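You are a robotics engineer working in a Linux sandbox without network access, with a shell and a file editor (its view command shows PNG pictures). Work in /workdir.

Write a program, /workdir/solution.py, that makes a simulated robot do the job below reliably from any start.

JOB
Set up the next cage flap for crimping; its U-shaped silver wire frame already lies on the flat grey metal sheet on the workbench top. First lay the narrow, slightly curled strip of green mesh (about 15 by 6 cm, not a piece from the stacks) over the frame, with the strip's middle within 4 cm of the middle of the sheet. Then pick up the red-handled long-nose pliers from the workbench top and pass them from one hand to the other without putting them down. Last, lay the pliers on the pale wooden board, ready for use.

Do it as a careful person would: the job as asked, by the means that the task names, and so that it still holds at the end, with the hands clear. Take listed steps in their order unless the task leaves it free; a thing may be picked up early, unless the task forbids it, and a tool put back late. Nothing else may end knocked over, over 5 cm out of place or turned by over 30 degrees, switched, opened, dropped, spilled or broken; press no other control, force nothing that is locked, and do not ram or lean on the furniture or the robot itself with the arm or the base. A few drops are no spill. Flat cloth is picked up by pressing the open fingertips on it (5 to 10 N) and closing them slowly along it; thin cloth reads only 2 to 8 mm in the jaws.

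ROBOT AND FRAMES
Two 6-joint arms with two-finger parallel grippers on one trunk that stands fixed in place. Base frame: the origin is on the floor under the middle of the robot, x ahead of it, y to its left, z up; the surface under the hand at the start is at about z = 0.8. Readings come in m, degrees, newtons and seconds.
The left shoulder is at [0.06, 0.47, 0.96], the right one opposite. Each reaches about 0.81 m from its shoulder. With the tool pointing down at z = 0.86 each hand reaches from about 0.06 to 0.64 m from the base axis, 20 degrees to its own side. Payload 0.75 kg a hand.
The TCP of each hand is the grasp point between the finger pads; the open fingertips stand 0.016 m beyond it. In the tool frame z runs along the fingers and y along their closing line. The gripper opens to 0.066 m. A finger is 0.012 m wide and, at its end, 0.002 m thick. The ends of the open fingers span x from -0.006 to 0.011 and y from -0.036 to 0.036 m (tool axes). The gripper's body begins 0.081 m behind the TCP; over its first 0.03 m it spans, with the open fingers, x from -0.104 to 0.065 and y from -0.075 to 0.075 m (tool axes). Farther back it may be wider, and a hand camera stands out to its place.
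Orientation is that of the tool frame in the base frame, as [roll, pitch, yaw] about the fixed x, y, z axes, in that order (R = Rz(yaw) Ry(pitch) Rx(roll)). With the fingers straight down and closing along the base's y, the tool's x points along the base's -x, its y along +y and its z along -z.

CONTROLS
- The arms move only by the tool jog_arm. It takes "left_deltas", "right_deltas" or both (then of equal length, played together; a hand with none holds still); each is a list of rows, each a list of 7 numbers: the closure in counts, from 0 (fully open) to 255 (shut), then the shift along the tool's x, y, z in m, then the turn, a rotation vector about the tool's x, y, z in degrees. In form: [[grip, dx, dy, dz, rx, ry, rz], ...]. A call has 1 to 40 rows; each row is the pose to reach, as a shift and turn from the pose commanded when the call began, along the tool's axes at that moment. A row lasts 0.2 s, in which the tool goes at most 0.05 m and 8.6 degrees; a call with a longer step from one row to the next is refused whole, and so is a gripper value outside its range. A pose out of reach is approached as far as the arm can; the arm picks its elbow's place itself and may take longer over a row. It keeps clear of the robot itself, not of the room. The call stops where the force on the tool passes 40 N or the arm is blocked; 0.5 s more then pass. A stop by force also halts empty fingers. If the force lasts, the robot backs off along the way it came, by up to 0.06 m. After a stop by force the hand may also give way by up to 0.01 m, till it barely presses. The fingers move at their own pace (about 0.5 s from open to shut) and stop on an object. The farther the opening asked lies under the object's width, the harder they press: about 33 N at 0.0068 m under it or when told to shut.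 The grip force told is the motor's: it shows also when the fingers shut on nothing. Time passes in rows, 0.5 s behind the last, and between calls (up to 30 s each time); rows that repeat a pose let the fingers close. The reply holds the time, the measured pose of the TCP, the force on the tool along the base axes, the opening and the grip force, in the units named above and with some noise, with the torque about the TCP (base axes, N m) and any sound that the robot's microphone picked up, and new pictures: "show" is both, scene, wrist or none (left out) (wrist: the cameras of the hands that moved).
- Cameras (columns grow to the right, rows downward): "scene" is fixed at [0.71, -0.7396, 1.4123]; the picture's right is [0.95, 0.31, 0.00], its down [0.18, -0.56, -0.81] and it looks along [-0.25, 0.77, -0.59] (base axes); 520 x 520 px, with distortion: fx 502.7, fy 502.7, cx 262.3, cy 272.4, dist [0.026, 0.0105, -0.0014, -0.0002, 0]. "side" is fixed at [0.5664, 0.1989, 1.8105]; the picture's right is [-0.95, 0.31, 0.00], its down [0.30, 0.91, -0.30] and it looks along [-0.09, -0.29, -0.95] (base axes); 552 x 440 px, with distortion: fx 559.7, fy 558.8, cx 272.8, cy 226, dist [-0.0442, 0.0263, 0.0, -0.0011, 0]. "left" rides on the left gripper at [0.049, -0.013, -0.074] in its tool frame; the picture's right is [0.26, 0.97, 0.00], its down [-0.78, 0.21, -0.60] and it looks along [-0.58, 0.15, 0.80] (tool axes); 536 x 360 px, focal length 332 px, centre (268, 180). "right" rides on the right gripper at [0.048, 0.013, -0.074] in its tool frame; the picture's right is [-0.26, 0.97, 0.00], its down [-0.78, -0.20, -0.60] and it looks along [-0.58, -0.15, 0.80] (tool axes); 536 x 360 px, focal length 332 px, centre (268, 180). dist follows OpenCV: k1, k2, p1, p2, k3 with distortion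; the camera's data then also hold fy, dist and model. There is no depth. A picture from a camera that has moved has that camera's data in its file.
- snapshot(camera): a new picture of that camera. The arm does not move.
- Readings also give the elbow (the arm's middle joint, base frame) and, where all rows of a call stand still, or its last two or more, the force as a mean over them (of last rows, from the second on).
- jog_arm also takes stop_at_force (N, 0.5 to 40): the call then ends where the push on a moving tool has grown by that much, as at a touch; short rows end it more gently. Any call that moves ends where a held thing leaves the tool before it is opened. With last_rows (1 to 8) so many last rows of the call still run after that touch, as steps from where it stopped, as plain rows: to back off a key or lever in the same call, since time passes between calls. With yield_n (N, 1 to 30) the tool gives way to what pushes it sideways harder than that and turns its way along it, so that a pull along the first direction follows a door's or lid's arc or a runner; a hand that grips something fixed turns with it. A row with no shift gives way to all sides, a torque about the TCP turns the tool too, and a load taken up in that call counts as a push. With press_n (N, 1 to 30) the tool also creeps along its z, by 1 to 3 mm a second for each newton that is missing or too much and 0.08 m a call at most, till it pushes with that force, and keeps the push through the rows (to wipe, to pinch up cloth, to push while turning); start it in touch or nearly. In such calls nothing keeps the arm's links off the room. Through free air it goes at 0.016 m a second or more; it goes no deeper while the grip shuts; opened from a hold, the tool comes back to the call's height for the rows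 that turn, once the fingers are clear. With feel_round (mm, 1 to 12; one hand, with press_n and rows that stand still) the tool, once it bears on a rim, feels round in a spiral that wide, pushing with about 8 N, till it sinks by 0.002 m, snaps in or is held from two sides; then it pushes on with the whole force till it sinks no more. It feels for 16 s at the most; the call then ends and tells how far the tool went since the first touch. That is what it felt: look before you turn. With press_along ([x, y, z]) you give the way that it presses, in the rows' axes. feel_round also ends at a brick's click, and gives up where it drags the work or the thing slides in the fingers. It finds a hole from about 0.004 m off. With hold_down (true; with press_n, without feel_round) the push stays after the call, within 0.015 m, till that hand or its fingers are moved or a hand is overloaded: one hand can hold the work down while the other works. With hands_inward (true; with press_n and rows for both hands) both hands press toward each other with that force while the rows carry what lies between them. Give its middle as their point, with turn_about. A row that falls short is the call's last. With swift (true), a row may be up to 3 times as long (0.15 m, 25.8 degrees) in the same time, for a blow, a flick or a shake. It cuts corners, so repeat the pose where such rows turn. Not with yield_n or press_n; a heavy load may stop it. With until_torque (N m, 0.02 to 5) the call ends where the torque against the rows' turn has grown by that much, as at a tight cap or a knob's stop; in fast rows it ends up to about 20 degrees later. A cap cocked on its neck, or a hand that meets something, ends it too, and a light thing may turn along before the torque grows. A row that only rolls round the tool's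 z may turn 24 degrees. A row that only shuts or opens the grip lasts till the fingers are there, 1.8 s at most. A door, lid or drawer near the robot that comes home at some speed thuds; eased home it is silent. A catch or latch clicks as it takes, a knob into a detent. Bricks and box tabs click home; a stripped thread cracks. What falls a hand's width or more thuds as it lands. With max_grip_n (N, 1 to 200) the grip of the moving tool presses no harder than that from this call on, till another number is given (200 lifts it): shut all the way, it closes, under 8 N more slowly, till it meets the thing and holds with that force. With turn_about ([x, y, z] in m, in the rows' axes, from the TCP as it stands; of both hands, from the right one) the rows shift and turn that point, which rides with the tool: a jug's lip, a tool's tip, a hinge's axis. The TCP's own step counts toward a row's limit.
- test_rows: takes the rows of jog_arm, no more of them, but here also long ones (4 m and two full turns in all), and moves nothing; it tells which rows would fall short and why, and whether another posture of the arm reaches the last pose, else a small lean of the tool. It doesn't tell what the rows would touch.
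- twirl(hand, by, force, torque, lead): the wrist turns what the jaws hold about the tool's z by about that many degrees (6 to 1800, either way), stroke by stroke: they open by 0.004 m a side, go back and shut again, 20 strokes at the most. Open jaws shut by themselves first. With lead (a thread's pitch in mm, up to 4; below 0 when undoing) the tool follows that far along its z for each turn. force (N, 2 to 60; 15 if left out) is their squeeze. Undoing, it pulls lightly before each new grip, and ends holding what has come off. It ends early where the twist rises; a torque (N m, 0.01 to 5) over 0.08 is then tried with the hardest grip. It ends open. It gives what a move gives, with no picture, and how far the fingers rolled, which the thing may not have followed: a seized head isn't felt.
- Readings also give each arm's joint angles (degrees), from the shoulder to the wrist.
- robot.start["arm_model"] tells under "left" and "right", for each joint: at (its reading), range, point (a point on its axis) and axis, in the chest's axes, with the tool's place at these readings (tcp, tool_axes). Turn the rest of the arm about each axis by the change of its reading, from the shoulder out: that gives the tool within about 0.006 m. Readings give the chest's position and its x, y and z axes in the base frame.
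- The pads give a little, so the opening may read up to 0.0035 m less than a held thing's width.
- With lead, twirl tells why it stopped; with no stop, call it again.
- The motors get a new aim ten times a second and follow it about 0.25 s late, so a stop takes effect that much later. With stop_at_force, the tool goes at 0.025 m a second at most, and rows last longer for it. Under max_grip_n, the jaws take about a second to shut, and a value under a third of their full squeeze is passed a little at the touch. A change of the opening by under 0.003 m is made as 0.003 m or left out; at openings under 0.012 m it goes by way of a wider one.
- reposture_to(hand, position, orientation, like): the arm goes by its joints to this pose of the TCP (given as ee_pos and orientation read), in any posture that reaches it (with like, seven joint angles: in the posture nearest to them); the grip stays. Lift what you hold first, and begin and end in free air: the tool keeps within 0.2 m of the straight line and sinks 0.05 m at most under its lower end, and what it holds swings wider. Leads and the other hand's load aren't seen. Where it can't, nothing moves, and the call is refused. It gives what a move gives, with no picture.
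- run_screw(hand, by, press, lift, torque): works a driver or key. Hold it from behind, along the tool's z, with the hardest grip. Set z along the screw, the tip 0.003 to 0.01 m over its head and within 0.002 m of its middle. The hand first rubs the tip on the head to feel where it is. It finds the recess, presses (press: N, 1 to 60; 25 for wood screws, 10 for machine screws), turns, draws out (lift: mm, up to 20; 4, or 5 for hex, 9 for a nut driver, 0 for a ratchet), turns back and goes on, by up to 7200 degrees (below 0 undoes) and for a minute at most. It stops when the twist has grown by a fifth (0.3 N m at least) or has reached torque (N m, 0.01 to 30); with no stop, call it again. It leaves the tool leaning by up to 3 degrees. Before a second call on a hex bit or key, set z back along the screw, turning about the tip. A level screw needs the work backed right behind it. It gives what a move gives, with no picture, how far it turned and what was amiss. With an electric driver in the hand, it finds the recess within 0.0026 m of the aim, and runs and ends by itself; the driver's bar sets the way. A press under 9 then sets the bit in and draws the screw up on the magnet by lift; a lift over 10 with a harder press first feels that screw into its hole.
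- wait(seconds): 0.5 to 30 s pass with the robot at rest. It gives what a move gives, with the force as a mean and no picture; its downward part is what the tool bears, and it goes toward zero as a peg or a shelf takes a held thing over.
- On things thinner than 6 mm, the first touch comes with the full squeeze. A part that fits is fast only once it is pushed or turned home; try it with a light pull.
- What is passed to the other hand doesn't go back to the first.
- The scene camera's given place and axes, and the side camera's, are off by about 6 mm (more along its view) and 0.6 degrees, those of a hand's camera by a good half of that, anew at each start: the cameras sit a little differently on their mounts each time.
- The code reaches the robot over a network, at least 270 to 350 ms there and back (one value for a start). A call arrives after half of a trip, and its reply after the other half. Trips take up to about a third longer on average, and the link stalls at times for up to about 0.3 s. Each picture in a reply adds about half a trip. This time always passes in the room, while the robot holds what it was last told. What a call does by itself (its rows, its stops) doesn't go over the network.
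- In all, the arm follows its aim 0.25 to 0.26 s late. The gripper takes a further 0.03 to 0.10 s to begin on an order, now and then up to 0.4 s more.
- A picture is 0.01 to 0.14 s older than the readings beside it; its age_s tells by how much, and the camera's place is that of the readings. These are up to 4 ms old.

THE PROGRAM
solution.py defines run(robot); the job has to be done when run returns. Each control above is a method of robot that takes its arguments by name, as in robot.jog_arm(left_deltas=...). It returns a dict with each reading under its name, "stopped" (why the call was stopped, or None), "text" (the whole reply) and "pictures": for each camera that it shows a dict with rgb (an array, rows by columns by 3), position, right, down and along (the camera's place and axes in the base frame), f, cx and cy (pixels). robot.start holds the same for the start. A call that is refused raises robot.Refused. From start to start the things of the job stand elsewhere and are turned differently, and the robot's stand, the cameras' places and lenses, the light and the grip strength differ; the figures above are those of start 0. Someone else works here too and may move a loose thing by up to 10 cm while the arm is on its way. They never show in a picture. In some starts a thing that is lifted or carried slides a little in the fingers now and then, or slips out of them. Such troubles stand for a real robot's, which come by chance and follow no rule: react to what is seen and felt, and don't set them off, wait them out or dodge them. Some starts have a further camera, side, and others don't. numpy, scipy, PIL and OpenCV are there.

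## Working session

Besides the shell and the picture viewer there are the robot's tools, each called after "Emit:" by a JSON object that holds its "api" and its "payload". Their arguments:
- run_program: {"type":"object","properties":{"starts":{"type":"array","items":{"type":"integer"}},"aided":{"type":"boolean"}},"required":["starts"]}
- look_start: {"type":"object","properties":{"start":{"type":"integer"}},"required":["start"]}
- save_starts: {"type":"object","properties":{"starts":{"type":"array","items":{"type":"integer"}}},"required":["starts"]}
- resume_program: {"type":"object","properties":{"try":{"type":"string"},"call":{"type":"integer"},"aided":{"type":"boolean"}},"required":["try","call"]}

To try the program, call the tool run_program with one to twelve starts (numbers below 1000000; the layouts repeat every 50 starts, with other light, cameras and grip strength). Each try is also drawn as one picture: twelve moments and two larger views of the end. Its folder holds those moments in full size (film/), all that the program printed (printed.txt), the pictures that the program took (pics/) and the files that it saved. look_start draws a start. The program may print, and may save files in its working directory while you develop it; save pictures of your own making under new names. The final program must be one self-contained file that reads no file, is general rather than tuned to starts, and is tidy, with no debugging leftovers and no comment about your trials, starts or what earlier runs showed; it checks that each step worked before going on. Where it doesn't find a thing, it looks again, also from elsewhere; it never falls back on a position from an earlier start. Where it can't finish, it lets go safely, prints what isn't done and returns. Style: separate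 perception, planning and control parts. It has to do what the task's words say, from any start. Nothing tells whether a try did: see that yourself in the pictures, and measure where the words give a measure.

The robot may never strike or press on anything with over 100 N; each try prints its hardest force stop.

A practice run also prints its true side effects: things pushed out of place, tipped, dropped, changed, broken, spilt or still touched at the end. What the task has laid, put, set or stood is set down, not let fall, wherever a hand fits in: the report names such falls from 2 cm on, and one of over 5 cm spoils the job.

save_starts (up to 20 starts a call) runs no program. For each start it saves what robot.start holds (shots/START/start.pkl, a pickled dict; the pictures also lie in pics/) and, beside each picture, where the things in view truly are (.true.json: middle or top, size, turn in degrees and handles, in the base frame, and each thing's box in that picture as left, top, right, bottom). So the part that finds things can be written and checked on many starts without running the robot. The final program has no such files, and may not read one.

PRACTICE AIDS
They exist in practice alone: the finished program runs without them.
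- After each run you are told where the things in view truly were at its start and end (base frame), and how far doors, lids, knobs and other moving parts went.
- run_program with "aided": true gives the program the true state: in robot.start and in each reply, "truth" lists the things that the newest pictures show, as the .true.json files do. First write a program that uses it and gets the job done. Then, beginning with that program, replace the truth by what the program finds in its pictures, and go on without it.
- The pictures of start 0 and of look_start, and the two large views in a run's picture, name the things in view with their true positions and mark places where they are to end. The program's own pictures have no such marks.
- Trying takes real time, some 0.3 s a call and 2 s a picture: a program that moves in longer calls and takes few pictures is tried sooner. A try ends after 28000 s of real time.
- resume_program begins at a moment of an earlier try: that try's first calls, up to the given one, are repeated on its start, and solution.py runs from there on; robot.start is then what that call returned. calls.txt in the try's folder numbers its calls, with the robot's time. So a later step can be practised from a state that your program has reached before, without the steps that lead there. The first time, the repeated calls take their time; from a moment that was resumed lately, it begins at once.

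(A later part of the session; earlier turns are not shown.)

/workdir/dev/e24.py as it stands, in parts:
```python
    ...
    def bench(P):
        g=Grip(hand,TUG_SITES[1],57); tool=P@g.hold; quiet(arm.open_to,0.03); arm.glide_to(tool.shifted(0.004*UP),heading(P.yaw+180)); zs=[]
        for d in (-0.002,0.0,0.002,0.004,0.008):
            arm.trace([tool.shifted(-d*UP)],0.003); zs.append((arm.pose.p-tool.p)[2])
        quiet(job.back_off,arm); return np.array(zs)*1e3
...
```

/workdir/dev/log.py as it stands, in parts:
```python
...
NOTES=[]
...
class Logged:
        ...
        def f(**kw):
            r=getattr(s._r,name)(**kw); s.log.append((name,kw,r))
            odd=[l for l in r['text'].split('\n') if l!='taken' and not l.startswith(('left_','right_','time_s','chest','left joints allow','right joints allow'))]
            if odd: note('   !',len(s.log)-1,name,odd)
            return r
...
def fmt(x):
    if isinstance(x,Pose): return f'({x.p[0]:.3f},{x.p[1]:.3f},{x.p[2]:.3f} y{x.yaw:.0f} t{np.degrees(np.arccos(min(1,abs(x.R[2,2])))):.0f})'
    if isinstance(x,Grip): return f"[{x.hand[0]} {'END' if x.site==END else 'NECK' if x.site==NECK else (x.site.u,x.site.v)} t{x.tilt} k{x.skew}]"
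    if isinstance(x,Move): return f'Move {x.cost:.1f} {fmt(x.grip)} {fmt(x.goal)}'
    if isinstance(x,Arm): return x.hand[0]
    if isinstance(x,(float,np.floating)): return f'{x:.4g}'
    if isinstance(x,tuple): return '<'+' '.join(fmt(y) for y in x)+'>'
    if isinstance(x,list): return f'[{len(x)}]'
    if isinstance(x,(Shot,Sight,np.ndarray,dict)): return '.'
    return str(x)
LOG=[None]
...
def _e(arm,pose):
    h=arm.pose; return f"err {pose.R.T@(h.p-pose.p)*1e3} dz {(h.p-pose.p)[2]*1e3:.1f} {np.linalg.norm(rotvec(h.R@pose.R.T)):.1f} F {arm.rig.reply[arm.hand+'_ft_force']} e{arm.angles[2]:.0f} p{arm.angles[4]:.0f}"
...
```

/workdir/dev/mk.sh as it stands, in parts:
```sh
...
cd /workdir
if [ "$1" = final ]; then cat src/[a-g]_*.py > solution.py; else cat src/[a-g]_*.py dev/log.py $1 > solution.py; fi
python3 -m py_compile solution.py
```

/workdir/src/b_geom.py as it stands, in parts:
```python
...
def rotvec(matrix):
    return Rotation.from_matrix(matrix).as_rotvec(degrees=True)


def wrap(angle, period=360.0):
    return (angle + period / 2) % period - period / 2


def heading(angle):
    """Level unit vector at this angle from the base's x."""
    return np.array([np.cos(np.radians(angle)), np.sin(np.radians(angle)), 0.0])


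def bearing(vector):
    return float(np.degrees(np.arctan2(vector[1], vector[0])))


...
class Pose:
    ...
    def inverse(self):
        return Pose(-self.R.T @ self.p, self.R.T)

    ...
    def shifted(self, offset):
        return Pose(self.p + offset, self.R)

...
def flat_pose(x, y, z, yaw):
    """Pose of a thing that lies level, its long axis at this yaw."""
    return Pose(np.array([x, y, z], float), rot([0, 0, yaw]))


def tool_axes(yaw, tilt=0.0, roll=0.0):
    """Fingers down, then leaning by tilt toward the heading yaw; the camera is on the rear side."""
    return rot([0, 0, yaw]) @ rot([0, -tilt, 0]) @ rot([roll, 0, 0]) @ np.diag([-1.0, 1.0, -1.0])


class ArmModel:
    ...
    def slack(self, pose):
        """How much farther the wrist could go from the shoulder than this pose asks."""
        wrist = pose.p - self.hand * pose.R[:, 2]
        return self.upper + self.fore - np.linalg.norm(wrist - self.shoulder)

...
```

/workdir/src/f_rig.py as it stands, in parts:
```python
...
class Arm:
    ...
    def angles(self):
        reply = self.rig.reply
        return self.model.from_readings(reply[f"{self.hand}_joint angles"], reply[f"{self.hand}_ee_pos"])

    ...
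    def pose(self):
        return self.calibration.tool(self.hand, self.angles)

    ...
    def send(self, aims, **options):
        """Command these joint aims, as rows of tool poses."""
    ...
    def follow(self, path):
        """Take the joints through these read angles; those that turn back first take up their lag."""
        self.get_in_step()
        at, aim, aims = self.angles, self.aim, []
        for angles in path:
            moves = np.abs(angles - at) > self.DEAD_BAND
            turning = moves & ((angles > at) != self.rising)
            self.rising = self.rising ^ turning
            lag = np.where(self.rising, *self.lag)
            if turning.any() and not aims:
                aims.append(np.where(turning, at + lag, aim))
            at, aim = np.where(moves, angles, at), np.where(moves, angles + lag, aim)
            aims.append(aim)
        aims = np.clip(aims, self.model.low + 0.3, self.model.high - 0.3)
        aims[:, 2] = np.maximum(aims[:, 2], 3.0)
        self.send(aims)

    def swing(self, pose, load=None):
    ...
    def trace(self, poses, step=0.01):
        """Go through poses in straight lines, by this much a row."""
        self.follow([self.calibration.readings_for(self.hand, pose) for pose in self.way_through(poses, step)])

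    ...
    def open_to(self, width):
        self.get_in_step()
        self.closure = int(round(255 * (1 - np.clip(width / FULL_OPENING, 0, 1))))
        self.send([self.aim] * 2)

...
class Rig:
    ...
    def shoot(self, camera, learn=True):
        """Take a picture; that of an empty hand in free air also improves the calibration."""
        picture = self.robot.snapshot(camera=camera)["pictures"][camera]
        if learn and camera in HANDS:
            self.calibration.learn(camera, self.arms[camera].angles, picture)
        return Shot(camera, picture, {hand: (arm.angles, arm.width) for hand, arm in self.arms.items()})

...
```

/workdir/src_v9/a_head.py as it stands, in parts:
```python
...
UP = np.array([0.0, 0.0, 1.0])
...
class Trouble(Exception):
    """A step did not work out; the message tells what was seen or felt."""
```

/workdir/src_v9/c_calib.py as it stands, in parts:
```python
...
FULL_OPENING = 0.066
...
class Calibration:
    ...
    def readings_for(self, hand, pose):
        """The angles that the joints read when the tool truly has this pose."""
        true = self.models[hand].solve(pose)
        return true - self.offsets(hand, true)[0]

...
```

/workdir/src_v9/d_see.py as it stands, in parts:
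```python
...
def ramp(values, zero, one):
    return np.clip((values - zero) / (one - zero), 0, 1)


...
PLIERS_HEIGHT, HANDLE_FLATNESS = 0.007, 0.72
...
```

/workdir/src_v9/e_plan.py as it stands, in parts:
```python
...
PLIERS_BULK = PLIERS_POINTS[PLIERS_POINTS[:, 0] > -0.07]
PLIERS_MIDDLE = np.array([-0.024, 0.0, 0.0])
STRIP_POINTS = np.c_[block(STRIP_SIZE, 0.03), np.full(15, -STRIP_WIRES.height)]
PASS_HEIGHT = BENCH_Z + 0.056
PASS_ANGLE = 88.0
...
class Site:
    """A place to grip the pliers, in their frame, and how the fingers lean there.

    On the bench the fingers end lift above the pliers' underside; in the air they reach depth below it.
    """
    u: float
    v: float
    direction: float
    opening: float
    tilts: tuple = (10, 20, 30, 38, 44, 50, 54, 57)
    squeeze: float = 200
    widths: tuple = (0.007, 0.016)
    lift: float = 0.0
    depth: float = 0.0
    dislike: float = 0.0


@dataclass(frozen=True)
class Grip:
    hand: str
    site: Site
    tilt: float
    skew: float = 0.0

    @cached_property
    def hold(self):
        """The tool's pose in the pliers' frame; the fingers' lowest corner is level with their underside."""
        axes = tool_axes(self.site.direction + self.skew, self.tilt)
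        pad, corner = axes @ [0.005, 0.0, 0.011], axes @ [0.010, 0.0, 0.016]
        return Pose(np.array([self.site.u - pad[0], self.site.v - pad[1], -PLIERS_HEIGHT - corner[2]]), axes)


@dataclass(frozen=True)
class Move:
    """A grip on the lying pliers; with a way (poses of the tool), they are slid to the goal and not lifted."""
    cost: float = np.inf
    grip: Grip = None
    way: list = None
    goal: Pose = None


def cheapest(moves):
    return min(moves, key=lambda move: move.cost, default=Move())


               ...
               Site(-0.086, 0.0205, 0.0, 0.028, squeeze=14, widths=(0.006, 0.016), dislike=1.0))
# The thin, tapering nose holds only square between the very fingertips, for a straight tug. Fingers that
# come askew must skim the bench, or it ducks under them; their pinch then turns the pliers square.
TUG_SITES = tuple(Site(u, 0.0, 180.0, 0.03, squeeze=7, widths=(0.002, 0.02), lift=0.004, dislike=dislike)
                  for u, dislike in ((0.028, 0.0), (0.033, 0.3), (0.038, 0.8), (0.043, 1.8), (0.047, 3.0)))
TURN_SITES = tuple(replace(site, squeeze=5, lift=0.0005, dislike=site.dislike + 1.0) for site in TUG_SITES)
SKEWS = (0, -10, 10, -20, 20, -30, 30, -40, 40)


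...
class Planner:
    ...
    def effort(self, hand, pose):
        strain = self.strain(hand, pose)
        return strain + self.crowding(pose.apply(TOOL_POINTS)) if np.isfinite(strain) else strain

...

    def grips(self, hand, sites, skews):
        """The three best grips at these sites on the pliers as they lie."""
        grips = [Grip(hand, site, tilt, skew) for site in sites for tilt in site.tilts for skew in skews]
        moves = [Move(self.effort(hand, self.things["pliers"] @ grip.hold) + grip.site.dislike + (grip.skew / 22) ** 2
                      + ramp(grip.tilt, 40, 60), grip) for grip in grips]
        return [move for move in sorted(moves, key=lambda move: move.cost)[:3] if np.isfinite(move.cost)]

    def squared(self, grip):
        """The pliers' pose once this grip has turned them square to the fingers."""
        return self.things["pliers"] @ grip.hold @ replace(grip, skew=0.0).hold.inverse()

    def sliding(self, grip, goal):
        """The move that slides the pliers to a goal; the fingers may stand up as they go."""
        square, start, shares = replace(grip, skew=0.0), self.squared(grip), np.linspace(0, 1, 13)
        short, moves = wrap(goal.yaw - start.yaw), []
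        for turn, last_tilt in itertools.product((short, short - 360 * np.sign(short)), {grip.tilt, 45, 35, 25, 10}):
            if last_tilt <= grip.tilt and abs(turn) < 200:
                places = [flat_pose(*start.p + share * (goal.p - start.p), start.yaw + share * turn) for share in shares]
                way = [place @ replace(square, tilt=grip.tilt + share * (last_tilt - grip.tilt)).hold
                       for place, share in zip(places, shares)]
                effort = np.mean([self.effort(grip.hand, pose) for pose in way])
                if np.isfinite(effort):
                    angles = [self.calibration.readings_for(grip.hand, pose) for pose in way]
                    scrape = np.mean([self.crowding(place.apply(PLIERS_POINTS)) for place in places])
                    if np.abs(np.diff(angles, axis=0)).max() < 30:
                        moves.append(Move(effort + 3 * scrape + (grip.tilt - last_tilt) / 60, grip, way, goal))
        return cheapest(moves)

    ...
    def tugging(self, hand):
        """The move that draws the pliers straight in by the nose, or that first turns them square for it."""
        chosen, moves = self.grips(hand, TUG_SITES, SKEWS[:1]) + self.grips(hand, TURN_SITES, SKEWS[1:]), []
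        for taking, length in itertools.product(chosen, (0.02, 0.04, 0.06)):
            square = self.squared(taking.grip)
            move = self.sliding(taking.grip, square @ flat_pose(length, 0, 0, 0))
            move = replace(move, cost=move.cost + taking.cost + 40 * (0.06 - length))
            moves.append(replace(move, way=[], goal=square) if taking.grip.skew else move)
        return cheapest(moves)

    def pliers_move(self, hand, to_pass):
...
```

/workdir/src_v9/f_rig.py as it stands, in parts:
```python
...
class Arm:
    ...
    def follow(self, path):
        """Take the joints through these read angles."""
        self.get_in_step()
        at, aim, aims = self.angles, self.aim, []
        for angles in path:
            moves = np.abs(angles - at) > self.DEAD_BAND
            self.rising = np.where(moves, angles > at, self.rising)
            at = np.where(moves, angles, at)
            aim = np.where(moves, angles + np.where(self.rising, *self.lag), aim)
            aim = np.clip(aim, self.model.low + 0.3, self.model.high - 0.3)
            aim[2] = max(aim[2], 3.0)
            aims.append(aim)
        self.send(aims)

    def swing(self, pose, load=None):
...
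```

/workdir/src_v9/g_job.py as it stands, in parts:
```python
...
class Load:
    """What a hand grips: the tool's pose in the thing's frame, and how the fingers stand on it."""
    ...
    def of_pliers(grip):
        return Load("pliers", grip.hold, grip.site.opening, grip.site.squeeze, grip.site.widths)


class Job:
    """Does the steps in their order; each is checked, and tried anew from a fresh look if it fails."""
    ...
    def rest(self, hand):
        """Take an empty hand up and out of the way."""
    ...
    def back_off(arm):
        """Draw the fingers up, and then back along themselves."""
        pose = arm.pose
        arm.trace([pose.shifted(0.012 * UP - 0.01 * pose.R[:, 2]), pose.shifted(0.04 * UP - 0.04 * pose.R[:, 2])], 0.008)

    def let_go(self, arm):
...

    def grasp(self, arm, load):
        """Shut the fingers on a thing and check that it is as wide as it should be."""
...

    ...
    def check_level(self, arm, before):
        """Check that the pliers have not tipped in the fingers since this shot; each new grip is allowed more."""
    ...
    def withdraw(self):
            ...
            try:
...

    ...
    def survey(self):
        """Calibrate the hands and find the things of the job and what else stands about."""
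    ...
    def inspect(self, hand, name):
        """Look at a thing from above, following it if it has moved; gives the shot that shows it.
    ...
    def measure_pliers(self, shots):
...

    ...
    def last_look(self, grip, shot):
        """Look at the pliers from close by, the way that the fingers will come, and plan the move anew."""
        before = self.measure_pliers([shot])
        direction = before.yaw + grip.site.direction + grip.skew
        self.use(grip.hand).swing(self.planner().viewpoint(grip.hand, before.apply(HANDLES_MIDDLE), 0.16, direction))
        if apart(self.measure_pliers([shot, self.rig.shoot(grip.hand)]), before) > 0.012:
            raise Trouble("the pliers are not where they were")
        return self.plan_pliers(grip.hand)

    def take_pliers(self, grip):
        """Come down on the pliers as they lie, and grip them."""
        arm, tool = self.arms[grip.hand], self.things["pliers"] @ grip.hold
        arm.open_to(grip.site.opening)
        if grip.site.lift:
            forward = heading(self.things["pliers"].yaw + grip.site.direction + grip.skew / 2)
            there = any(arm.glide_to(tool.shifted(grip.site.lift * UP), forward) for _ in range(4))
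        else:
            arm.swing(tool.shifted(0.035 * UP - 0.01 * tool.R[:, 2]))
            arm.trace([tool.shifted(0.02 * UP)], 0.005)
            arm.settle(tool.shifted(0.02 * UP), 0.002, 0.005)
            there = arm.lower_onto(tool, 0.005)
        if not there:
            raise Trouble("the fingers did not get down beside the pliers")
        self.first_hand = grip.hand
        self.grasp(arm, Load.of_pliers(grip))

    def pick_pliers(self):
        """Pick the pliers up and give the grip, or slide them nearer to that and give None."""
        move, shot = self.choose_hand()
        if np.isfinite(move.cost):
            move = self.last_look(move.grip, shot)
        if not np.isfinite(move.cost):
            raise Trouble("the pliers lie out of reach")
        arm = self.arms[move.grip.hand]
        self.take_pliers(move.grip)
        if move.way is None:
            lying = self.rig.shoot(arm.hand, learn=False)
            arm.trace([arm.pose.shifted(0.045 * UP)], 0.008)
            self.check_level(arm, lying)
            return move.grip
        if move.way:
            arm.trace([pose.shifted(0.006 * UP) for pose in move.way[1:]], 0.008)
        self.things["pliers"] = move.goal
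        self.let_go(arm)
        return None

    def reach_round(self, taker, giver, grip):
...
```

```bash
cd /workdir; for d in runs/071_*; do echo == $d; cut -c1-200 $d/table.txt; done; awk '/last_look/{f=1} f' runs/071_start22/notes.txt | head -42 | cut -c1-170
```

```text
== runs/071_start0
t57 e12 S err [-76.1  -0.3 -41.2] dz 86.3 4.8 F [12.5, -10.3, 1.5] e13 p24 |S 98.3 r4.9 |S 94.7 r5.4 |S 96.1 r5.5 |S 99.8 r5.7 
t60 e9 S err [-112.2   -1.1  -54. ] dz 124.1 8.0 F [17.5, -13.8, -1.0] e11 p21 |S 119.6 r7.0 |S 117.0 r6.7 |S 121.2 r7.2 |S 112.7 r6.6 
t62 e9 S err [-140.5    0.   -63.6] dz 154.0 9.7 F [-15.3, 12.0, 1.0] e9 p20 |S 155.8 r9.3 |S 144.7 r8.6 |S 124.7 r7.3 |S 119.3 r7.2 
t64 e9 S err [-143.1   -3.4  -58. ] dz 154.0 10.4 F [13.6, -10.0, 1.8] e10 p16 |S 148.8 r9.5 |S 142.0 r8.9 |S 140.1 r8.9 |S 141.7 r9.4 
t66 e12 S err [-141.     0.6  -49.9] dz 149.1 9.9 F [10.9, -9.5, 3.0] e11 p13 |S 158.0 r9.9 |S 149.0 r9.1 |S 151.4 r8.9 |S 141.2 r8.5 
t57 e18 S err [-37.9  -0.3 -21.9] dz 43.7 0.7 F [-22.1, 17.5, 0.9] e17 p23 |S 52.2 r1.3 |S 56.3 r1.9 |S 47.4 r1.5 |S 42.1 r1.0 
== runs/071_start22
t57 e12  err [-55.7   0.2 -27.1] dz 61.4 4.7 F [-1.8, -0.8, 1.6] e13 p24 | 64.0 r4.2 | 62.3 r4.7 | 59.6 r4.6 | 60.9 r5.4 
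t60 e9  err [-80.7   2.2 -35. ] dz 87.4 6.7 F [2.0, 1.5, 0.4] e10 p21 | 94.1 r6.3 | 95.2 r7.1 | 96.2 r7.6 | 94.8 r7.9 
t62 e9  err [-90.8  -0.8 -36.6] dz 97.3 7.2 F [3.7, 2.3, 2.5] e11 p19 | 100.4 r7.3 | 94.8 r6.6 | 94.0 r7.2 | 89.1 r7.4 
t64 e9  err [-101.5    0.3  -37.6] dz 107.7 7.6 F [1.8, 1.6, 2.8] e10 p16 | 116.7 r8.0 | 123.3 r8.9 | 128.2 r9.5 | 134.0 r10.1 
t66 e12  err [-93.9  -1.3 -30.6] dz 98.2 6.9 F [-15.7, -8.6, 1.5] e13 p12 | 104.0 r7.3 | 99.1 r7.1 | 97.4 r7.3 | 97.9 r7.8 
t57 e18  err [-22.4  -0.2 -11.6] dz 25.2 1.6 F [-13.3, -6.8, 4.1] e19 p21 | 30.7 r1.9 | 28.9 r2.0 | 27.5 r2.1 | 26.8 r2.2 
31 last_look [r (0.028, 0.0) t50 k0.0] . -> Move 12.7 [r (0.038, 0.0) t54 k0] (0.671,-0.065,0.807 y-139 t0) 
33 follow [6] -> None [-0.   0.1  0.3  0.2  0.  -0.2] F23
33 swing (0.712,-0.100,0.865 y-150 t57) -> None err [4.2 0.2 1.1] dz -4.1 0.5 F [-19.7, -10.3, 4.9] e31 p19
34 follow . -> None [ 0.  -0.6  1.5 -0.9 -0.5  1. ] F7
35 follow . -> None [-0.1 -2.3 -0.3  1.1 -0.1 -0.9] F34
35 lever [1] 0.02 -> None err [-30.5   0.5 -14.6] dz 33.5 2.7 F [-29.6, -16.5, 2.9] e12 p27
36 follow . -> None [ 0.1 -3.8 -0.5 -0.8 -0.2  0.8] F12
36 lever [1] 0.006 -> None err [-50.7   0.  -23.8] dz 55.5 4.5 F [10.2, 5.6, 2.9] e12 p25
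37 follow . -> None [ 0.  -4.5 -0.4  0.5  0.7 -0.6] F32
37 lever [1] 0.004 -> None err [-55.6   1.4 -27.3] dz 61.5 4.2 F [-28.1, -16.0, 2.3] e12 p25
38 follow . -> None [ 0.  -5.   1.  -0.1 -0.7  0.2] F3
38 lever [1] 0.004 -> None err [-55.7   0.2 -27.1] dz 61.4 4.7 F [-1.8, -0.8, 1.6] e13 p24
39 follow . -> None [-0.  -4.7  0.2  0.3  0.3 -0. ] F13
39 lever [1] 0.003 -> None err [-53.8   0.2 -27.3] dz 60.0 4.2 F [-11.7, -6.1, 2.2] e14 p23
40 follow . -> None [-0.  -4.8  0.4  0.3 -0.3 -0.1] F2
40 lever [1] 0.003 -> None err [-56.   -0.2 -28.1] dz 62.3 4.7 F [0.8, -0.1, 2.0] e15 p22
41 follow . -> None [-0.1 -4.8 -0.   0.1  0.2 -0.1] F31
41 lever [1] 0.003 -> None err [-57.8  -0.6 -29.6] dz 64.6 4.6 F [-26.1, -15.8, 2.2] e15 p22
42 follow . -> None [-0.1 -5.2 -0.1  0.  -0.1  0.1] F3
42 lever [1] 0.003 -> None err [-63.6  -1.1 -32.1] dz 70.9 5.4 F [-0.4, 0.7, 2.7] e15 p21
43 follow . -> None [ 0.   1.2 -1.  -0.2 -0.1 -0. ] F9
43 lever [1] 0.006 -> None err [6.9 0.  4.2] dz -8.0 0.3 F [2.0, 1.2, -8.6] e14 p22
44 follow . -> None [ 0.1  0.6 -1.  -0.4  0.4  0.3] F8
44 lever [1] 0.02 -> None err [  9.6   0.6 -16. ] dz -1.0 0.1 F [-3.3, -1.1, -7.3] e13 p36
45 follow . -> None [-0.1 -0.5 -0.2 -0.1 -0.1  0.4] F10
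46 follow [4] -> None [-0.  -0.3 -0.2 -0.2  0.2  0.1] F9
46 swing (0.717,-0.097,0.865 y-150 t60) -> None err [-4.8 -0.5 -1.9] dz 5.1 0.3 F [-6.3, -4.7, 5.3] e31 p15
47 follow . -> None [ 0.1 -0.7  2.8 -0.9 -1.8  0.7] F24
48 follow . -> None [-0.1 -3.2 -2.5  0.6  2.4 -0.6] F27
48 lever [1] 0.02 -> None err [-52.1  -0.3 -23.8] dz 57.0 3.4 F [-23.3, -14.2, 2.5] e9 p26
49 follow . -> None [-0.  -5.8  0.7  0.3 -0.3 -0. ] F15
49 lever [1] 0.006 -> None err [-68.5   0.4 -29.7] dz 74.2 5.4 F [-12.5, -8.3, 1.8] e10 p23
50 follow . -> None [ 0.  -6.1  0.3 -1.5 -0.1  1.2] F4
50 lever [1] 0.004 -> None err [-75.   -1.6 -32.8] dz 81.4 6.0 F [3.2, 0.6, 1.3] e10 p22
51 follow . -> None [ 0.  -6.2 -0.2  1.5 -0.2 -1.2] F3
51 lever [1] 0.004 -> None err [-80.7   2.2 -35. ] dz 87.4 6.7 F [2.0, 1.5, 0.4] e10 p21
52 follow . -> None [ 0.  -6.4 -0.6  1.4  0.7 -1.1] F24
52 lever [1] 0.003 -> None err [-82.9   2.2 -36.6] dz 90.1 6.3 F [-20.3, -12.5, 0.5] e10 p21
53 follow . -> None [ 0.  -7.1  0.2  1.3 -0.2 -1. ] F1
53 lever [1] 0.003 -> None err [-87.7   2.2 -38.4] dz 95.2 7.1 F [0.0, -1.1, 0.9] e11 p20
54 follow . -> None [ 0.1 -7.3 -0.2  1.  -0.2 -0.9] F15
54 lever [1] 0.003 -> None err [-93.3   1.9 -40.8] dz 101.2 7.6 F [-12.6, -8.1, 1.5] e11 p20
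```

```bash
cd /workdir; cp src/f_rig.py /tmp/f_stretch.py; cp src_v9/*.py src/; python3 - <<'E'
p='src/f_rig.py'; s=open(p).read()
s=s.replace('''        """Take the joints through these read angles."""
''','''        """Take the joints through these read angles; those that turn back take up their lag first."""
''')
s=s.replace('''            self.rising = np.where(moves, angles > at, self.rising)
            at = np.where(moves, angles, at)
            aim = np.where(moves, angles + np.where(self.rising, *self.lag), aim)
            aim = np.clip(aim, self.model.low + 0.3, self.model.high - 0.3)
            aim[2] = max(aim[2], 3.0)
            aims.append(aim)
        self.send(aims)
''','''            turning = moves & ((angles > at) != self.rising)
            self.rising = self.rising ^ turning
            lag = np.where(self.rising, *self.lag)
            if turning.any() and not aims:
                aims.append(np.where(turning, at + lag, aim))
            at, aim = np.where(moves, angles, at), np.where(moves, angles + lag, aim)
            aims.append(aim)
        aims = np.clip(aims, self.model.low + 0.3, self.model.high - 0.3)
        aims[:, 2] = np.maximum(aims[:, 2], 3.0)
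        self.send(aims)
''')
open(p,'w').write(s)
E
cat > dev/e39.py <<'E'
def quiet(f,*a,**k):
    try: f(*a,**k); return ''
    except Trouble as e: return 'L' if 'left the tool' in str(e) else 'S'
def run(robot):
    robot=LOG[0]=Logged(robot)
    try: exp(robot)
    except Exception: print(traceback.format_exc()[-400:])
    finally: open('notes.txt','w').write('\n'.join(NOTES)+'\n')
def exp(robot):
    job=Job(robot); job.survey(); hand='right' if job.things['pliers'].yaw<0 else 'left'
    shot=job.inspect(hand,'pliers'); job.measure_pliers([shot])
    job.last_look(Grip(hand,TUG_SITES[0],50),shot)
    P=job.things['pliers']; arm=job.arms[hand]; sh=arm.model.shoulder; out=open('table.txt','w')
    b=bearing(P.p-sh)+(-4.5 if hand=='right' else -5)
    arm.open_to(0.03)
    for tilt in (54,57,60,62,64,66):
        g=Grip(hand,TUG_SITES[0],tilt)
        for r in np.arange(0.80,0.7,-0.0005):
            tool=flat_pose(*(sh+r*heading(b))[:2],0.807,b+180)@g.hold
            if arm.model.slack(tool)>0 and arm.calibration.readings_for(hand,tool.shifted(0.002*UP))[1]<arm.model.high[1]-0.4: break
        rmax=r-0.028
        tool=tool.shifted(-0.012*heading(b))
        s=quiet(arm.glide_to,tool.shifted(0.010*UP),heading(b)); o=f't{tilt} rmax {rmax:.4f} {s} {_e(arm,tool.shifted(0.010*UP))}'
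        for k,up in enumerate((0.006,0.003,0.0,-0.004,-0.008)):
            s=quiet(arm.trace,[tool.shifted(up*UP+0.002*(k+1)*heading(b))],0.003); o+=f' |{s} {(arm.pose.p-tool.p)[2]*1e3:.1f} r{(rotvec(tool.R.T@arm.pose.R))[1]:.1f}'
        o+=' '+quiet(job.back_off,arm)
        print(o,file=out,flush=True)
    job.withdraw(); job.rest(hand)
E
dev/mk.sh dev/e39.py
```

```text
(no output)
```

Emit:
{"api": "run_program", "payload": {"starts": [22,0]}}

```text
start 22: the program ran to its end; ended at 306 s after 112 calls; force stops 3, the hardest at 40 N; side effects: none; picture: runs/072_start22/film.png
truly, at the start (base frame, m): curled fifteen by six centimetre mesh panel middle [0.427, -0.029, 0.807], turned 106.0 degrees; zinc sheet middle [0.46, -0.23, 0.801], turned -90.0 degrees; long-nose pliers middle [0.729, -0.002, 0.807], turned -139.0 degrees; cage base board middle [0.353, 0.202, 0.807], turned -68.0 degrees; wire frame middle [0.501, -0.209, 0.803], turned -90.0 degrees; bottle cap middle [0.639, -0.431, 0.995], turned -70.0 degrees
truly, at the end (base frame, m): curled fifteen by six centimetre mesh panel middle [0.427, -0.029, 0.807], turned 106.0 degrees; zinc sheet middle [0.449, -0.223, 0.801], turned -87.0 degrees; long-nose pliers middle [0.729, -0.002, 0.807], turned -139.0 degrees; cage base board middle [0.353, 0.202, 0.807], turned -68.0 degrees; wire frame middle [0.491, -0.193, 0.803], turned -83.0 degrees; bottle cap middle [0.639, -0.431, 0.995], turned -70.0 degrees
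truly, parts that move: long-nose pliers handle turns from 0 (shut) to 30 (open) degrees: 0 at the start, 0 to 0 on the way, 0 at the end
While withdrawing, the right hand was stopped: out of reach.

start 0: the program ran to its end; ended at 269 s after 110 calls; force stops 0; side effects: none; picture: runs/072_start0/film.png
truly, at the start (base frame, m): curled fifteen by six centimetre mesh panel middle [0.48, -0.037, 0.807], turned 1.0 degrees; zinc sheet middle [0.46, -0.23, 0.801], turned -90.0 degrees; long-nose pliers middle [0.777, 0.01, 0.807], turned 156.0 degrees; cage base board middle [0.334, 0.16, 0.807], turned 84.0 degrees; wire frame middle [0.501, -0.209, 0.803], turned -90.0 degrees; bottle cap middle [0.639, -0.431, 0.995], turned -70.0 degrees
truly, at the end (base frame, m): curled fifteen by six centimetre mesh panel middle [0.48, -0.037, 0.807], turned 1.0 degrees; zinc sheet middle [0.46, -0.23, 0.801], turned -90.0 degrees; long-nose pliers middle [0.777, 0.01, 0.807], turned 156.0 degrees; cage base board middle [0.334, 0.16, 0.807], turned 84.0 degrees; wire frame middle [0.501, -0.209, 0.803], turned -90.0 degrees; bottle cap middle [0.639, -0.431, 0.995], turned -70.0 degrees
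truly, parts that move: long-nose pliers handle turns from 0 (shut) to 30 (open) degrees: 0 at the start, 0 to 0 on the way, 0 at the end; row of wire ends turns from 0 (shut) to 100 (open) degrees: -0 at the start, -0 to -0 on the way, -0 at the end; row of wire tips turns from 0 (shut) to 120 (open) degrees: -0 at the start, -0 to -0 on the way, -0 at the end; row of wire ends turns from 0 (shut) to 100 (open) degrees: -0 at the start, -0 to -0 on the way, -0 at the end; row of wire tips turns from 0 (shut) to 120 (open) degrees: -0 at the start, -0 to -0 on the way, -0 at the end; row of wire ends turns from 0 (shut) to 100 (open) degrees: 0 at the start, 0 to 0 on the way, 0 at the end; row of wire tips turns from 0 (shut) to 120 (open) degrees: -0 at the start, -0 to -0 on the way, -0 at the end; row of wire ends turns from 0 (shut) to 100 (open) degrees: -0 at the start, -0 to -0 on the way, -0 at the end
```

```bash
cd /workdir; for d in runs/072_*; do echo == $d; cut -c1-200 $d/table.txt; done
```

```text
== runs/072_start0
t54 rmax 0.7600  err [0.  1.3 0.3] dz -0.2 0.4 F [-24.1, 19.3, 4.7] e32 p16 | 4.0 r0.1 | 3.1 r0.1 | 0.4 r-0.1 | -2.1 r-0.2 | -2.4 r-0.5 
t57 rmax 0.7640  err [-0.9  0.6 -0.2] dz 0.9 0.3 F [-23.8, 20.6, 4.8] e33 p13 | 5.4 r-0.1 | 2.3 r-0.5 | -1.1 r-0.6 | -2.4 r-0.7 | -2.3 r-1.0 
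t60 rmax 0.7670  err [ 0.1 -0.3  0.2] dz -0.2 0.2 F [-24.6, 16.4, 6.5] e35 p7 | 5.9 r-0.1 | 3.2 r-0.0 | 0.8 r-0.1 | -2.3 r-0.2 | -2.4 r-0.5 
t62 rmax 0.7685  err [-1.1 -7.2 -2.4] dz 2.1 3.3 F [-8.3, 1.3, 13.9] e39 p1 | 3.2 r1.2 | 14.2 r-0.1 | -2.0 r1.3 | -1.9 r1.1 | 0.7 r0.4 
t64 rmax 0.7700  err [-5.  -2.2 -0.3] dz 4.6 2.1 F [-11.4, 22.2, 8.9] e38 p-1 | 8.6 r-0.8 | 5.4 r-0.6 |S 5.8 r-1.3 | 9.4 r-3.3 | 11.1 r-4.3 S
t66 rmax 0.7705  err [-0.  -2.4 -0.3] dz 0.2 1.1 F [-14.5, 21.0, 7.6] e39 p-0 | 8.3 r-0.2 | 8.2 r-0.3 | 8.7 r-0.6 | 13.4 r-2.9 | 13.9 r-3.3 S
== runs/072_start22
t54 rmax 0.7590  err [ 0.   1.  -0.2] dz 0.1 0.1 F [-29.0, -16.1, 5.0] e33 p18 | 5.6 r0.1 | 3.4 r0.1 | 0.7 r-0.1 | 0.5 r-0.7 |S 0.1 r-0.9 
t57 rmax 0.7630  err [ 0.3 -1.8  0.1] dz -0.3 0.3 F [-27.4, -17.1, 4.2] e34 p13 | 5.3 r0.3 | 3.7 r0.1 | 0.6 r-0.3 |S 0.9 r-0.7 | 0.3 r-0.5 
t60 rmax 0.7660  err [-0.6  0.2 -0.3] dz 0.7 0.3 F [-27.0, -16.1, 6.5] e36 p8 | 5.3 r0.3 | 3.7 r0.1 | 2.8 r-0.4 | 0.2 r-0.4 | 0.3 r-0.7 S
t62 rmax 0.7675 S err [ -0.8   6.7 -46. ] dz 22.3 4.4 F [9.6, 4.8, -9.3] e55 p1 | 2.2 r0.5 | 2.1 r0.5 | 3.4 r-0.2 | 3.9 r-0.6 | 4.6 r-1.1 
t64 rmax 0.7685 S err [ -0.    0.7 -43.9] dz 19.3 4.0 F [21.5, 14.6, -9.4] e57 p6 | 4.2 r0.9 | 4.3 r0.7 | 5.4 r0.1 | 5.7 r-0.2 | 5.5 r-0.1 
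t66 rmax 0.7690 S err [-26.9 -23.1 -34.7] dz 38.7 166.7 F [-1.3, -1.6, -0.8] e51 p8 | 8.6 r-0.0 | 8.4 r0.1 | 9.5 r-0.7 | 10.6 r-1.3 | 11.1 r-1.2 
```

```bash
cd /workdir; python3 - <<'E'
p='src/e_plan.py'; s=open(p).read()
def rep(a,b):
    global s
    assert s.count(a)==1,(s.count(a),a)
    s=s.replace(a,b)
rep('''PLIERS_MIDDLE = np.array([-0.024, 0.0, 0.0])
''','''PLIERS_MIDDLE = np.array([-0.024, 0.0, 0.0])
PLIERS_HEEL = -0.075
''')
rep('''    On the bench the fingers end lift above the pliers' underside; in the air they reach depth below it.
''','''    On the bench the fingers end lift above the pliers' underside; in the air they reach depth below it.
    Pliers that are slid by this place go by pace in each row.
''')
rep('''    depth: float = 0.0
    dislike: float = 0.0


@dataclass(frozen=True)
class Grip:
    hand: str
    site: Site
    tilt: float
    skew: float = 0.0

    @cached_property
    def hold(self):
        """The tool's pose in the pliers' frame; the fingers' lowest corner is level with their underside."""
        axes = tool_axes(self.site.direction + self.skew, self.tilt)
        pad, corner = axes @ [0.005, 0.0, 0.011], axes @ [0.010, 0.0, 0.016]
        return Pose(np.array([self.site.u - pad[0], self.site.v - pad[1], -PLIERS_HEIGHT - corner[2]]), axes)
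''','''    depth: float = 0.0
    pace: float = 0.008
    dislike: float = 0.0


@dataclass(frozen=True)
class Grip:
    """Fingers that come off centre swing the pliers about their heel as they close; askew ones turn them square."""
    hand: str
    site: Site
    tilt: float
    skew: float = 0.0
    swing: float = 0.0

    @property
    def swung(self):
        return flat_pose(PLIERS_HEEL, 0, 0, self.swing) @ flat_pose(-PLIERS_HEEL, 0, 0, 0)

    @property
    def opening(self):
        return min(self.site.opening + 0.004 * abs(self.swing), FULL_OPENING)

    @cached_property
    def hold(self):
        """The tool's pose in the pliers' frame; the fingers' lowest corner is level with their underside."""
        axes = tool_axes(self.site.direction + self.skew, self.tilt)
        pad, corner = axes @ [0.005, 0.0, 0.011], axes @ [0.010, 0.0, 0.016]
        place = np.array([self.site.u - pad[0], self.site.v - pad[1], -PLIERS_HEIGHT - corner[2]])
        return self.swung @ Pose(place, axes)
''')
rep('''    """A grip on the lying pliers; with a way (poses of the tool), they are slid to the goal and not lifted."""
    cost: float = np.inf
    grip: Grip = None
    way: list = None
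    goal: Pose = None
''','''    """A grip on the lying pliers, to lift them or else to bring them to a goal on the bench.

    They are slid there along a way (poses of the tool), or without a way just nudged by a closing finger.
    """
    cost: float = np.inf
    grip: Grip = None
    goal: Pose = None
    way: list = None
''')
rep('''# The thin, tapering nose holds only square between the very fingertips, for a straight tug. Fingers that
# come askew must skim the bench, or it ducks under them; their pinch then turns the pliers square.
TUG_SITES = tuple(Site(u, 0.0, 180.0, 0.03, squeeze=7, widths=(0.002, 0.02), lift=0.004, dislike=dislike)
                  for u, dislike in ((0.028, 0.0), (0.033, 0.3), (0.038, 0.8), (0.043, 1.8), (0.047, 3.0)))
TURN_SITES = tuple(replace(site, squeeze=5, lift=0.0005, dislike=site.dislike + 1.0) for site in TUG_SITES)
SKEWS = (0, -10, 10, -20, 20, -30, 30, -40, 40)
''','''# The tapering nose holds only in a square grip, for a slow, straight tug; the deeper the grip, the safer.
TUG_SITES = tuple(Site(u, 0.0, 180.0, 0.03, (30, 38, 44, 50, 54, 57, 59), squeeze=7, widths=(0.002, 0.02), lift=0.002,
                       pace=0.003, dislike=4 * ramp(u, 0.02, 0.05) ** 2) for u in np.arange(0.023, 0.05, 0.002))
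NUDGE_SITES = (Site(0.028, 0.0, 180.0, 0.03, lift=0.001, dislike=1.0), Site(0.035, 0.0, 180.0, 0.03, lift=0.001, dislike=2.0))
NUDGE_OPENING = 0.014
SKEWS = (0, -10, 10, -20, 20, -30, 30, -40, 40)
SWINGS = (0, -5, 5, -10, 10)
''')
rep('''    def grips(self, hand, sites, skews):
        """The three best grips at these sites on the pliers as they lie."""
        grips = [Grip(hand, site, tilt, skew) for site in sites for tilt in site.tilts for skew in skews]
        moves = [Move(self.effort(hand, self.things["pliers"] @ grip.hold) + grip.site.dislike + (grip.skew / 22) ** 2
                      + ramp(grip.tilt, 40, 60), grip) for grip in grips]
''','''    def grips(self, hand, sites, skews=(0,), swings=(0,)):
        """The three best grips at these sites on the pliers as they lie."""
        grips = [Grip(hand, site, *angles) for site in sites for angles in itertools.product(site.tilts, skews, swings)]
        moves = [Move(self.effort(hand, self.things["pliers"] @ grip.hold) + grip.site.dislike + (grip.skew / 22) ** 2
                      + abs(grip.swing) / 30 + ramp(grip.tilt, 40, 60), grip) for grip in grips]
''')
rep('''grip.hold @ replace(grip, skew=0.0).hold.inverse()''','''grip.hold @ Grip(grip.hand, grip.site, grip.tilt).hold.inverse()''')
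rep('''        square, start, shares = replace(grip, skew=0.0), self.squared(grip), np.linspace(0, 1, 13)
''','''        start, shares = self.squared(grip), np.linspace(0, 1, 13)
''')
rep('''place @ replace(square, tilt=grip.tilt + share * (last_tilt - grip.tilt)).hold''','''place @ Grip(grip.hand, grip.site, grip.tilt + share * (last_tilt - grip.tilt)).hold''')
rep('''(grip.tilt - last_tilt) / 60, grip, way, goal))''','''(grip.tilt - last_tilt) / 60, grip, goal, way))''')
rep('''        """The move that draws the pliers straight in by the nose, or that first turns them square for it."""
        chosen, moves = self.grips(hand, TUG_SITES, SKEWS[:1]) + self.grips(hand, TURN_SITES, SKEWS[1:]), []
        for taking, length in itertools.product(chosen, (0.02, 0.04, 0.06)):
            square = self.squared(taking.grip)
            move = self.sliding(taking.grip, square @ flat_pose(length, 0, 0, 0))
            move = replace(move, cost=move.cost + taking.cost + 40 * (0.06 - length))
            moves.append(replace(move, way=[], goal=square) if taking.grip.skew else move)
        return cheapest(moves)
''','''        """The move that draws the pliers straight in by the nose, or that first nudges it round toward the arm."""
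        pliers, moves = self.things["pliers"], []
        for taking, length in itertools.product(self.grips(hand, TUG_SITES, swings=SWINGS), (0.02, 0.04, 0.06)):
            move = self.sliding(taking.grip, self.squared(taking.grip) @ flat_pose(length, 0, 0, 0))
            moves.append(replace(move, cost=move.cost + taking.cost + 40 * (0.06 - length)))
        askew = wrap(bearing(self.calibration.models[hand].shoulder - pliers.p) - pliers.yaw)
        if abs(askew) > 15:
            moves += [Move(nudge.cost + 1, nudge.grip, pliers @ nudge.grip.swung)
                      for nudge in self.grips(hand, NUDGE_SITES, SKEWS, [max(SWINGS) * np.sign(askew)])]
        return cheapest(moves)
''')
open(p,'w').write(s)

p='src/g_job.py'; s=open(p).read()
rep('''grip.hold, grip.site.opening, grip.site.squeeze''','''grip.hold, grip.site.opening, grip.site.squeeze''')
rep('''        direction = before.yaw + grip.site.direction + grip.skew
''','''        direction = before.yaw + grip.site.direction + grip.skew + grip.swing
''')
rep('''    def take_pliers(self, grip):
        """Come down on the pliers as they lie, and grip them."""
        arm, tool = self.arms[grip.hand], self.things["pliers"] @ grip.hold
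        arm.open_to(grip.site.opening)
        if grip.site.lift:
            forward = heading(self.things["pliers"].yaw + grip.site.direction + grip.skew / 2)
''','''    def straddle_pliers(self, grip):
        """Come down on the pliers as they lie, with a finger on either side."""
        arm, tool = self.arms[grip.hand], self.things["pliers"] @ grip.hold
        arm.open_to(grip.opening)
        if grip.site.lift:
            forward = heading(self.things["pliers"].yaw + grip.site.direction + grip.skew / 2 + grip.swing)
''')
rep('''            raise Trouble("the fingers did not get down beside the pliers")
        self.first_hand = grip.hand
        self.grasp(arm, Load.of_pliers(grip))
''','''            raise Trouble("the fingers did not get down beside the pliers")

    def take_pliers(self, grip):
        self.straddle_pliers(grip)
        self.first_hand = grip.hand
        self.grasp(self.arms[grip.hand], Load.of_pliers(grip))

    def shift_pliers(self, move):
        """Bring the pliers to a move's goal on the bench. The gripped end is raised first, so that it can't dig in."""
        arm, site = self.arms[move.grip.hand], move.grip.site
        if move.way:
            self.take_pliers(move.grip)
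            arm.trace([pose.shifted((site.lift + 0.006) * UP) for pose in move.way], site.pace)
            self.let_go(arm)
        else:
            self.straddle_pliers(move.grip)
            arm.open_to(NUDGE_OPENING)
            arm.open_to(site.opening)
            self.back_off(arm)
            arm.open_to(FULL_OPENING)
        self.things["pliers"] = move.goal
''')
rep('''or slide them nearer to that''','''or shift them nearer to that''')
rep('''        arm = self.arms[move.grip.hand]
        self.take_pliers(move.grip)
        if move.way is None:
            lying = self.rig.shoot(arm.hand, learn=False)
            arm.trace([arm.pose.shifted(0.045 * UP)], 0.008)
            self.check_level(arm, lying)
            return move.grip
        if move.way:
            arm.trace([pose.shifted(0.006 * UP) for pose in move.way[1:]], 0.008)
        self.things["pliers"] = move.goal
        self.let_go(arm)
        return None
''','''        if move.goal:
            self.shift_pliers(move)
            return None
        arm = self.arms[move.grip.hand]
        self.take_pliers(move.grip)
        lying = self.rig.shoot(arm.hand, learn=False)
        arm.trace([arm.pose.shifted(0.045 * UP)], 0.008)
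        self.check_level(arm, lying)
        return move.grip
''')
open(p,'w').write(s)
p='dev/log.py'; s=open(p).read()
rep("else (x.site.u,x.site.v)} t{x.tilt} k{x.skew}]","else (round(float(x.site.u),3),x.site.v)} t{x.tilt} k{x.skew} s{x.swing:.0f}]")
open(p,'w').write(s)
E
cat dev/plan.py | head -50
```

```text
exec(open('dev/off.py').read())
def things_of(th):
    f=lambda n,z,d=0: flat_pose(*th[n]['centre'][:2],z,th[n]['yaw']+d)
    return dict(sheet=f('zinc sheet',0.802,90),board=f('cage base board',0.815),strip=f(STRIP_NAME,0.8133),pliers=true_pliers(th))
G=bench_grid(*BENCH_AREA,MAP_STEP/3)[::3,::3]
def fake_clutter(sh):
    h=np.zeros(G.shape[:2]); X=G[...,:2]-sh.p[:2]
    def seg(a,b,r,z):
        a,b=np.array(a),np.array(b);t=np.clip((X-a)@(b-a)/((b-a)@(b-a)+1e-12),0,1); m=np.linalg.norm(X-a-t[...,None]*(b-a),axis=-1)<r; h[m]=np.maximum(h[m],z)
    seg((0.02,0.06),(0.17,0.085),0.003,0.004); seg((0.179,-0.2),(0.3,-0.28),0.035,.25); seg((0.447,-0.017),(0.6,-0.05),0.08,.25); seg((0.36,0.363),(0.42,0.37),0.05,.25); seg((0.17,0.40),(0.27,0.54),0.025,.25);seg((0.24,0.58),(0.33,0.66),0.05,.25)
    return h
def nm(g): return f"{g.hand[0]} {'END' if g.site==END else 'NECK' if g.site==NECK else str(round(g.site.u*1e3))+'+'*(g.site.v>0)} t{g.tilt} k{g.skew}"
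if __name__=='__main__':
  for s in eval(sys.argv[1]):
    d,th=lib.load(s); C=Calibration(d,{h:ArmModel(d,h) for h in HANDS}); T=things_of(th); cl=fake_clutter(T['sheet']); o=f'{s:2d}'; t0=time.time()
    try:
        for k in range(3):
            goal=T['sheet']@flat_pose(-0.01,0.01,0.015,5); h,hold,P=Planner(C,T,cl).strip_move(goal)
            o+=f" s{h[0]}"; T['strip']=P
            if np.linalg.norm(P.p-goal.p)<0.001: break
        hands={'left':0,'right':0}
        for k in range(5):
            pl=Planner(C,T,cl); m=cheapest(replace(m,cost=m.cost+d) for h,d in hands.items() for m in [pl.pliers_move(h,True)])
            if m.grip is None: raise Trouble('no reach')
            g,way=m.grip,m.way; q=C.readings_for(g.hand,T['pliers']@g.hold)
            o+=f" | {nm(g)} e{q[2]:.0f} p{q[4]:.0f} c{m.cost:.1f}"; hands={g.hand:0,OTHER[g.hand]:6}
            if way is None: break
            w=way[-1] if way else T['pliers']@g.hold; P=m.goal; o+=f" ->{np.linalg.norm(P.p-T['pliers'].p)*100:.0f}cm {wrap(P.yaw-T['pliers'].yaw):+.0f} t{np.degrees(np.arccos(-w.R[2,2])):.0f}"; T['pliers']=P
        c,t=pl.taking(g); Q=pl.meeting(g,t); c,B=pl.laying(t)
        o+=f" || t{t.tilt} lay {c:.1f} e{C.readings_for(t.hand,B@t.hold)[2]:.0f} m{covers(T['board'],BOARD_SIZE,B.apply(PLIERS_POINTS)).min()*1e3:.0f}"
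        if t.hand=='right':
            ok=[np.isfinite(Planner(C,dict(T,board=T['board'].shifted(r*heading(a))),cl).laying(t)[0]) for r in (0.06,0.1) for a in (0,45,90,135)]
            o+=' RIGHT '+''.join('.' if k else 'X' for k in ok)+f" board {T['board'].p[:2].round(2).tolist()} {T['board'].yaw:.0f}"
    except Trouble as e: o+=' FAIL '+str(e)
    print(o,f'{time.time()-t0:.0f}s',flush=True)
```

```bash
cd /workdir; ls; ls src dev; cat dev/mk.sh; wc -l src/*.py; diff -rq src src_v9
```

```text
__pycache__
dev
dump.py
m1.png
m2.png
pics
runs
shots
solution.py
src
src_v5
src_v6
src_v7
src_v8
src_v9
start0
dev:
an10.py
an11.py
an12.py
an13.py
an14.py
an15.py
an16.py
an17.py
an18.py
an19.py
an20.py
an21.py
an3.py
an30.py
an31.py
an32.py
an33.py
an34.py
an35.py
an36.py
an37.py
an38.py
an39.py
an4.py
an40.py
an41.py
an42.py
an43.py
an44.py
an5.py
an6.py
an7.py
an8.py
an9.py
base.py
brief.py
e1.py
e10.py
e11.py
e12.py
e13.py
e14.py
e15.py
e16.py
e2.py
e20.py
e21.py
e22.py
e23.py
e24.py
e3.py
e30.py
e31.py
e32.py
e33.py
e34.py
e35.py
e36.py
e37.py
e38.py
e39.py
e4.py
e5.py
e6.py
e7.py
e8.py
e9.py
gripfit.py
gripfit2.py
gripfit3.py
ids.txt
lib.py
log.py
mk.sh
off.py
pics.py
plan.py
reach.py
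res.py
seam.py
seams.py
sheet.py
t1.py
t2.py
table.py
tips.pkl
tug.sh
zoom.py

src:
a_head.py
b_geom.py
c_calib.py
d_see.py
e_plan.py
f_rig.py
g_job.py
#!/bin/bash
# usage: mk.sh [extra.py]  (all parts + logging + optional experiment); mk.sh final
cd /workdir
if [ "$1" = final ]; then cat src/[a-g]_*.py > solution.py; else cat src/[a-g]_*.py dev/log.py $1 > solution.py; fi
python3 -m py_compile solution.py
   21 src/a_head.py
  173 src/b_geom.py
  247 src/c_calib.py
  323 src/d_see.py
  300 src/e_plan.py
  224 src/f_rig.py
  501 src/g_job.py
 1789 total
Files src/e_plan.py and src_v9/e_plan.py differ
Files src/f_rig.py and src_v9/f_rig.py differ
Files src/g_job.py and src_v9/g_job.py differ
```

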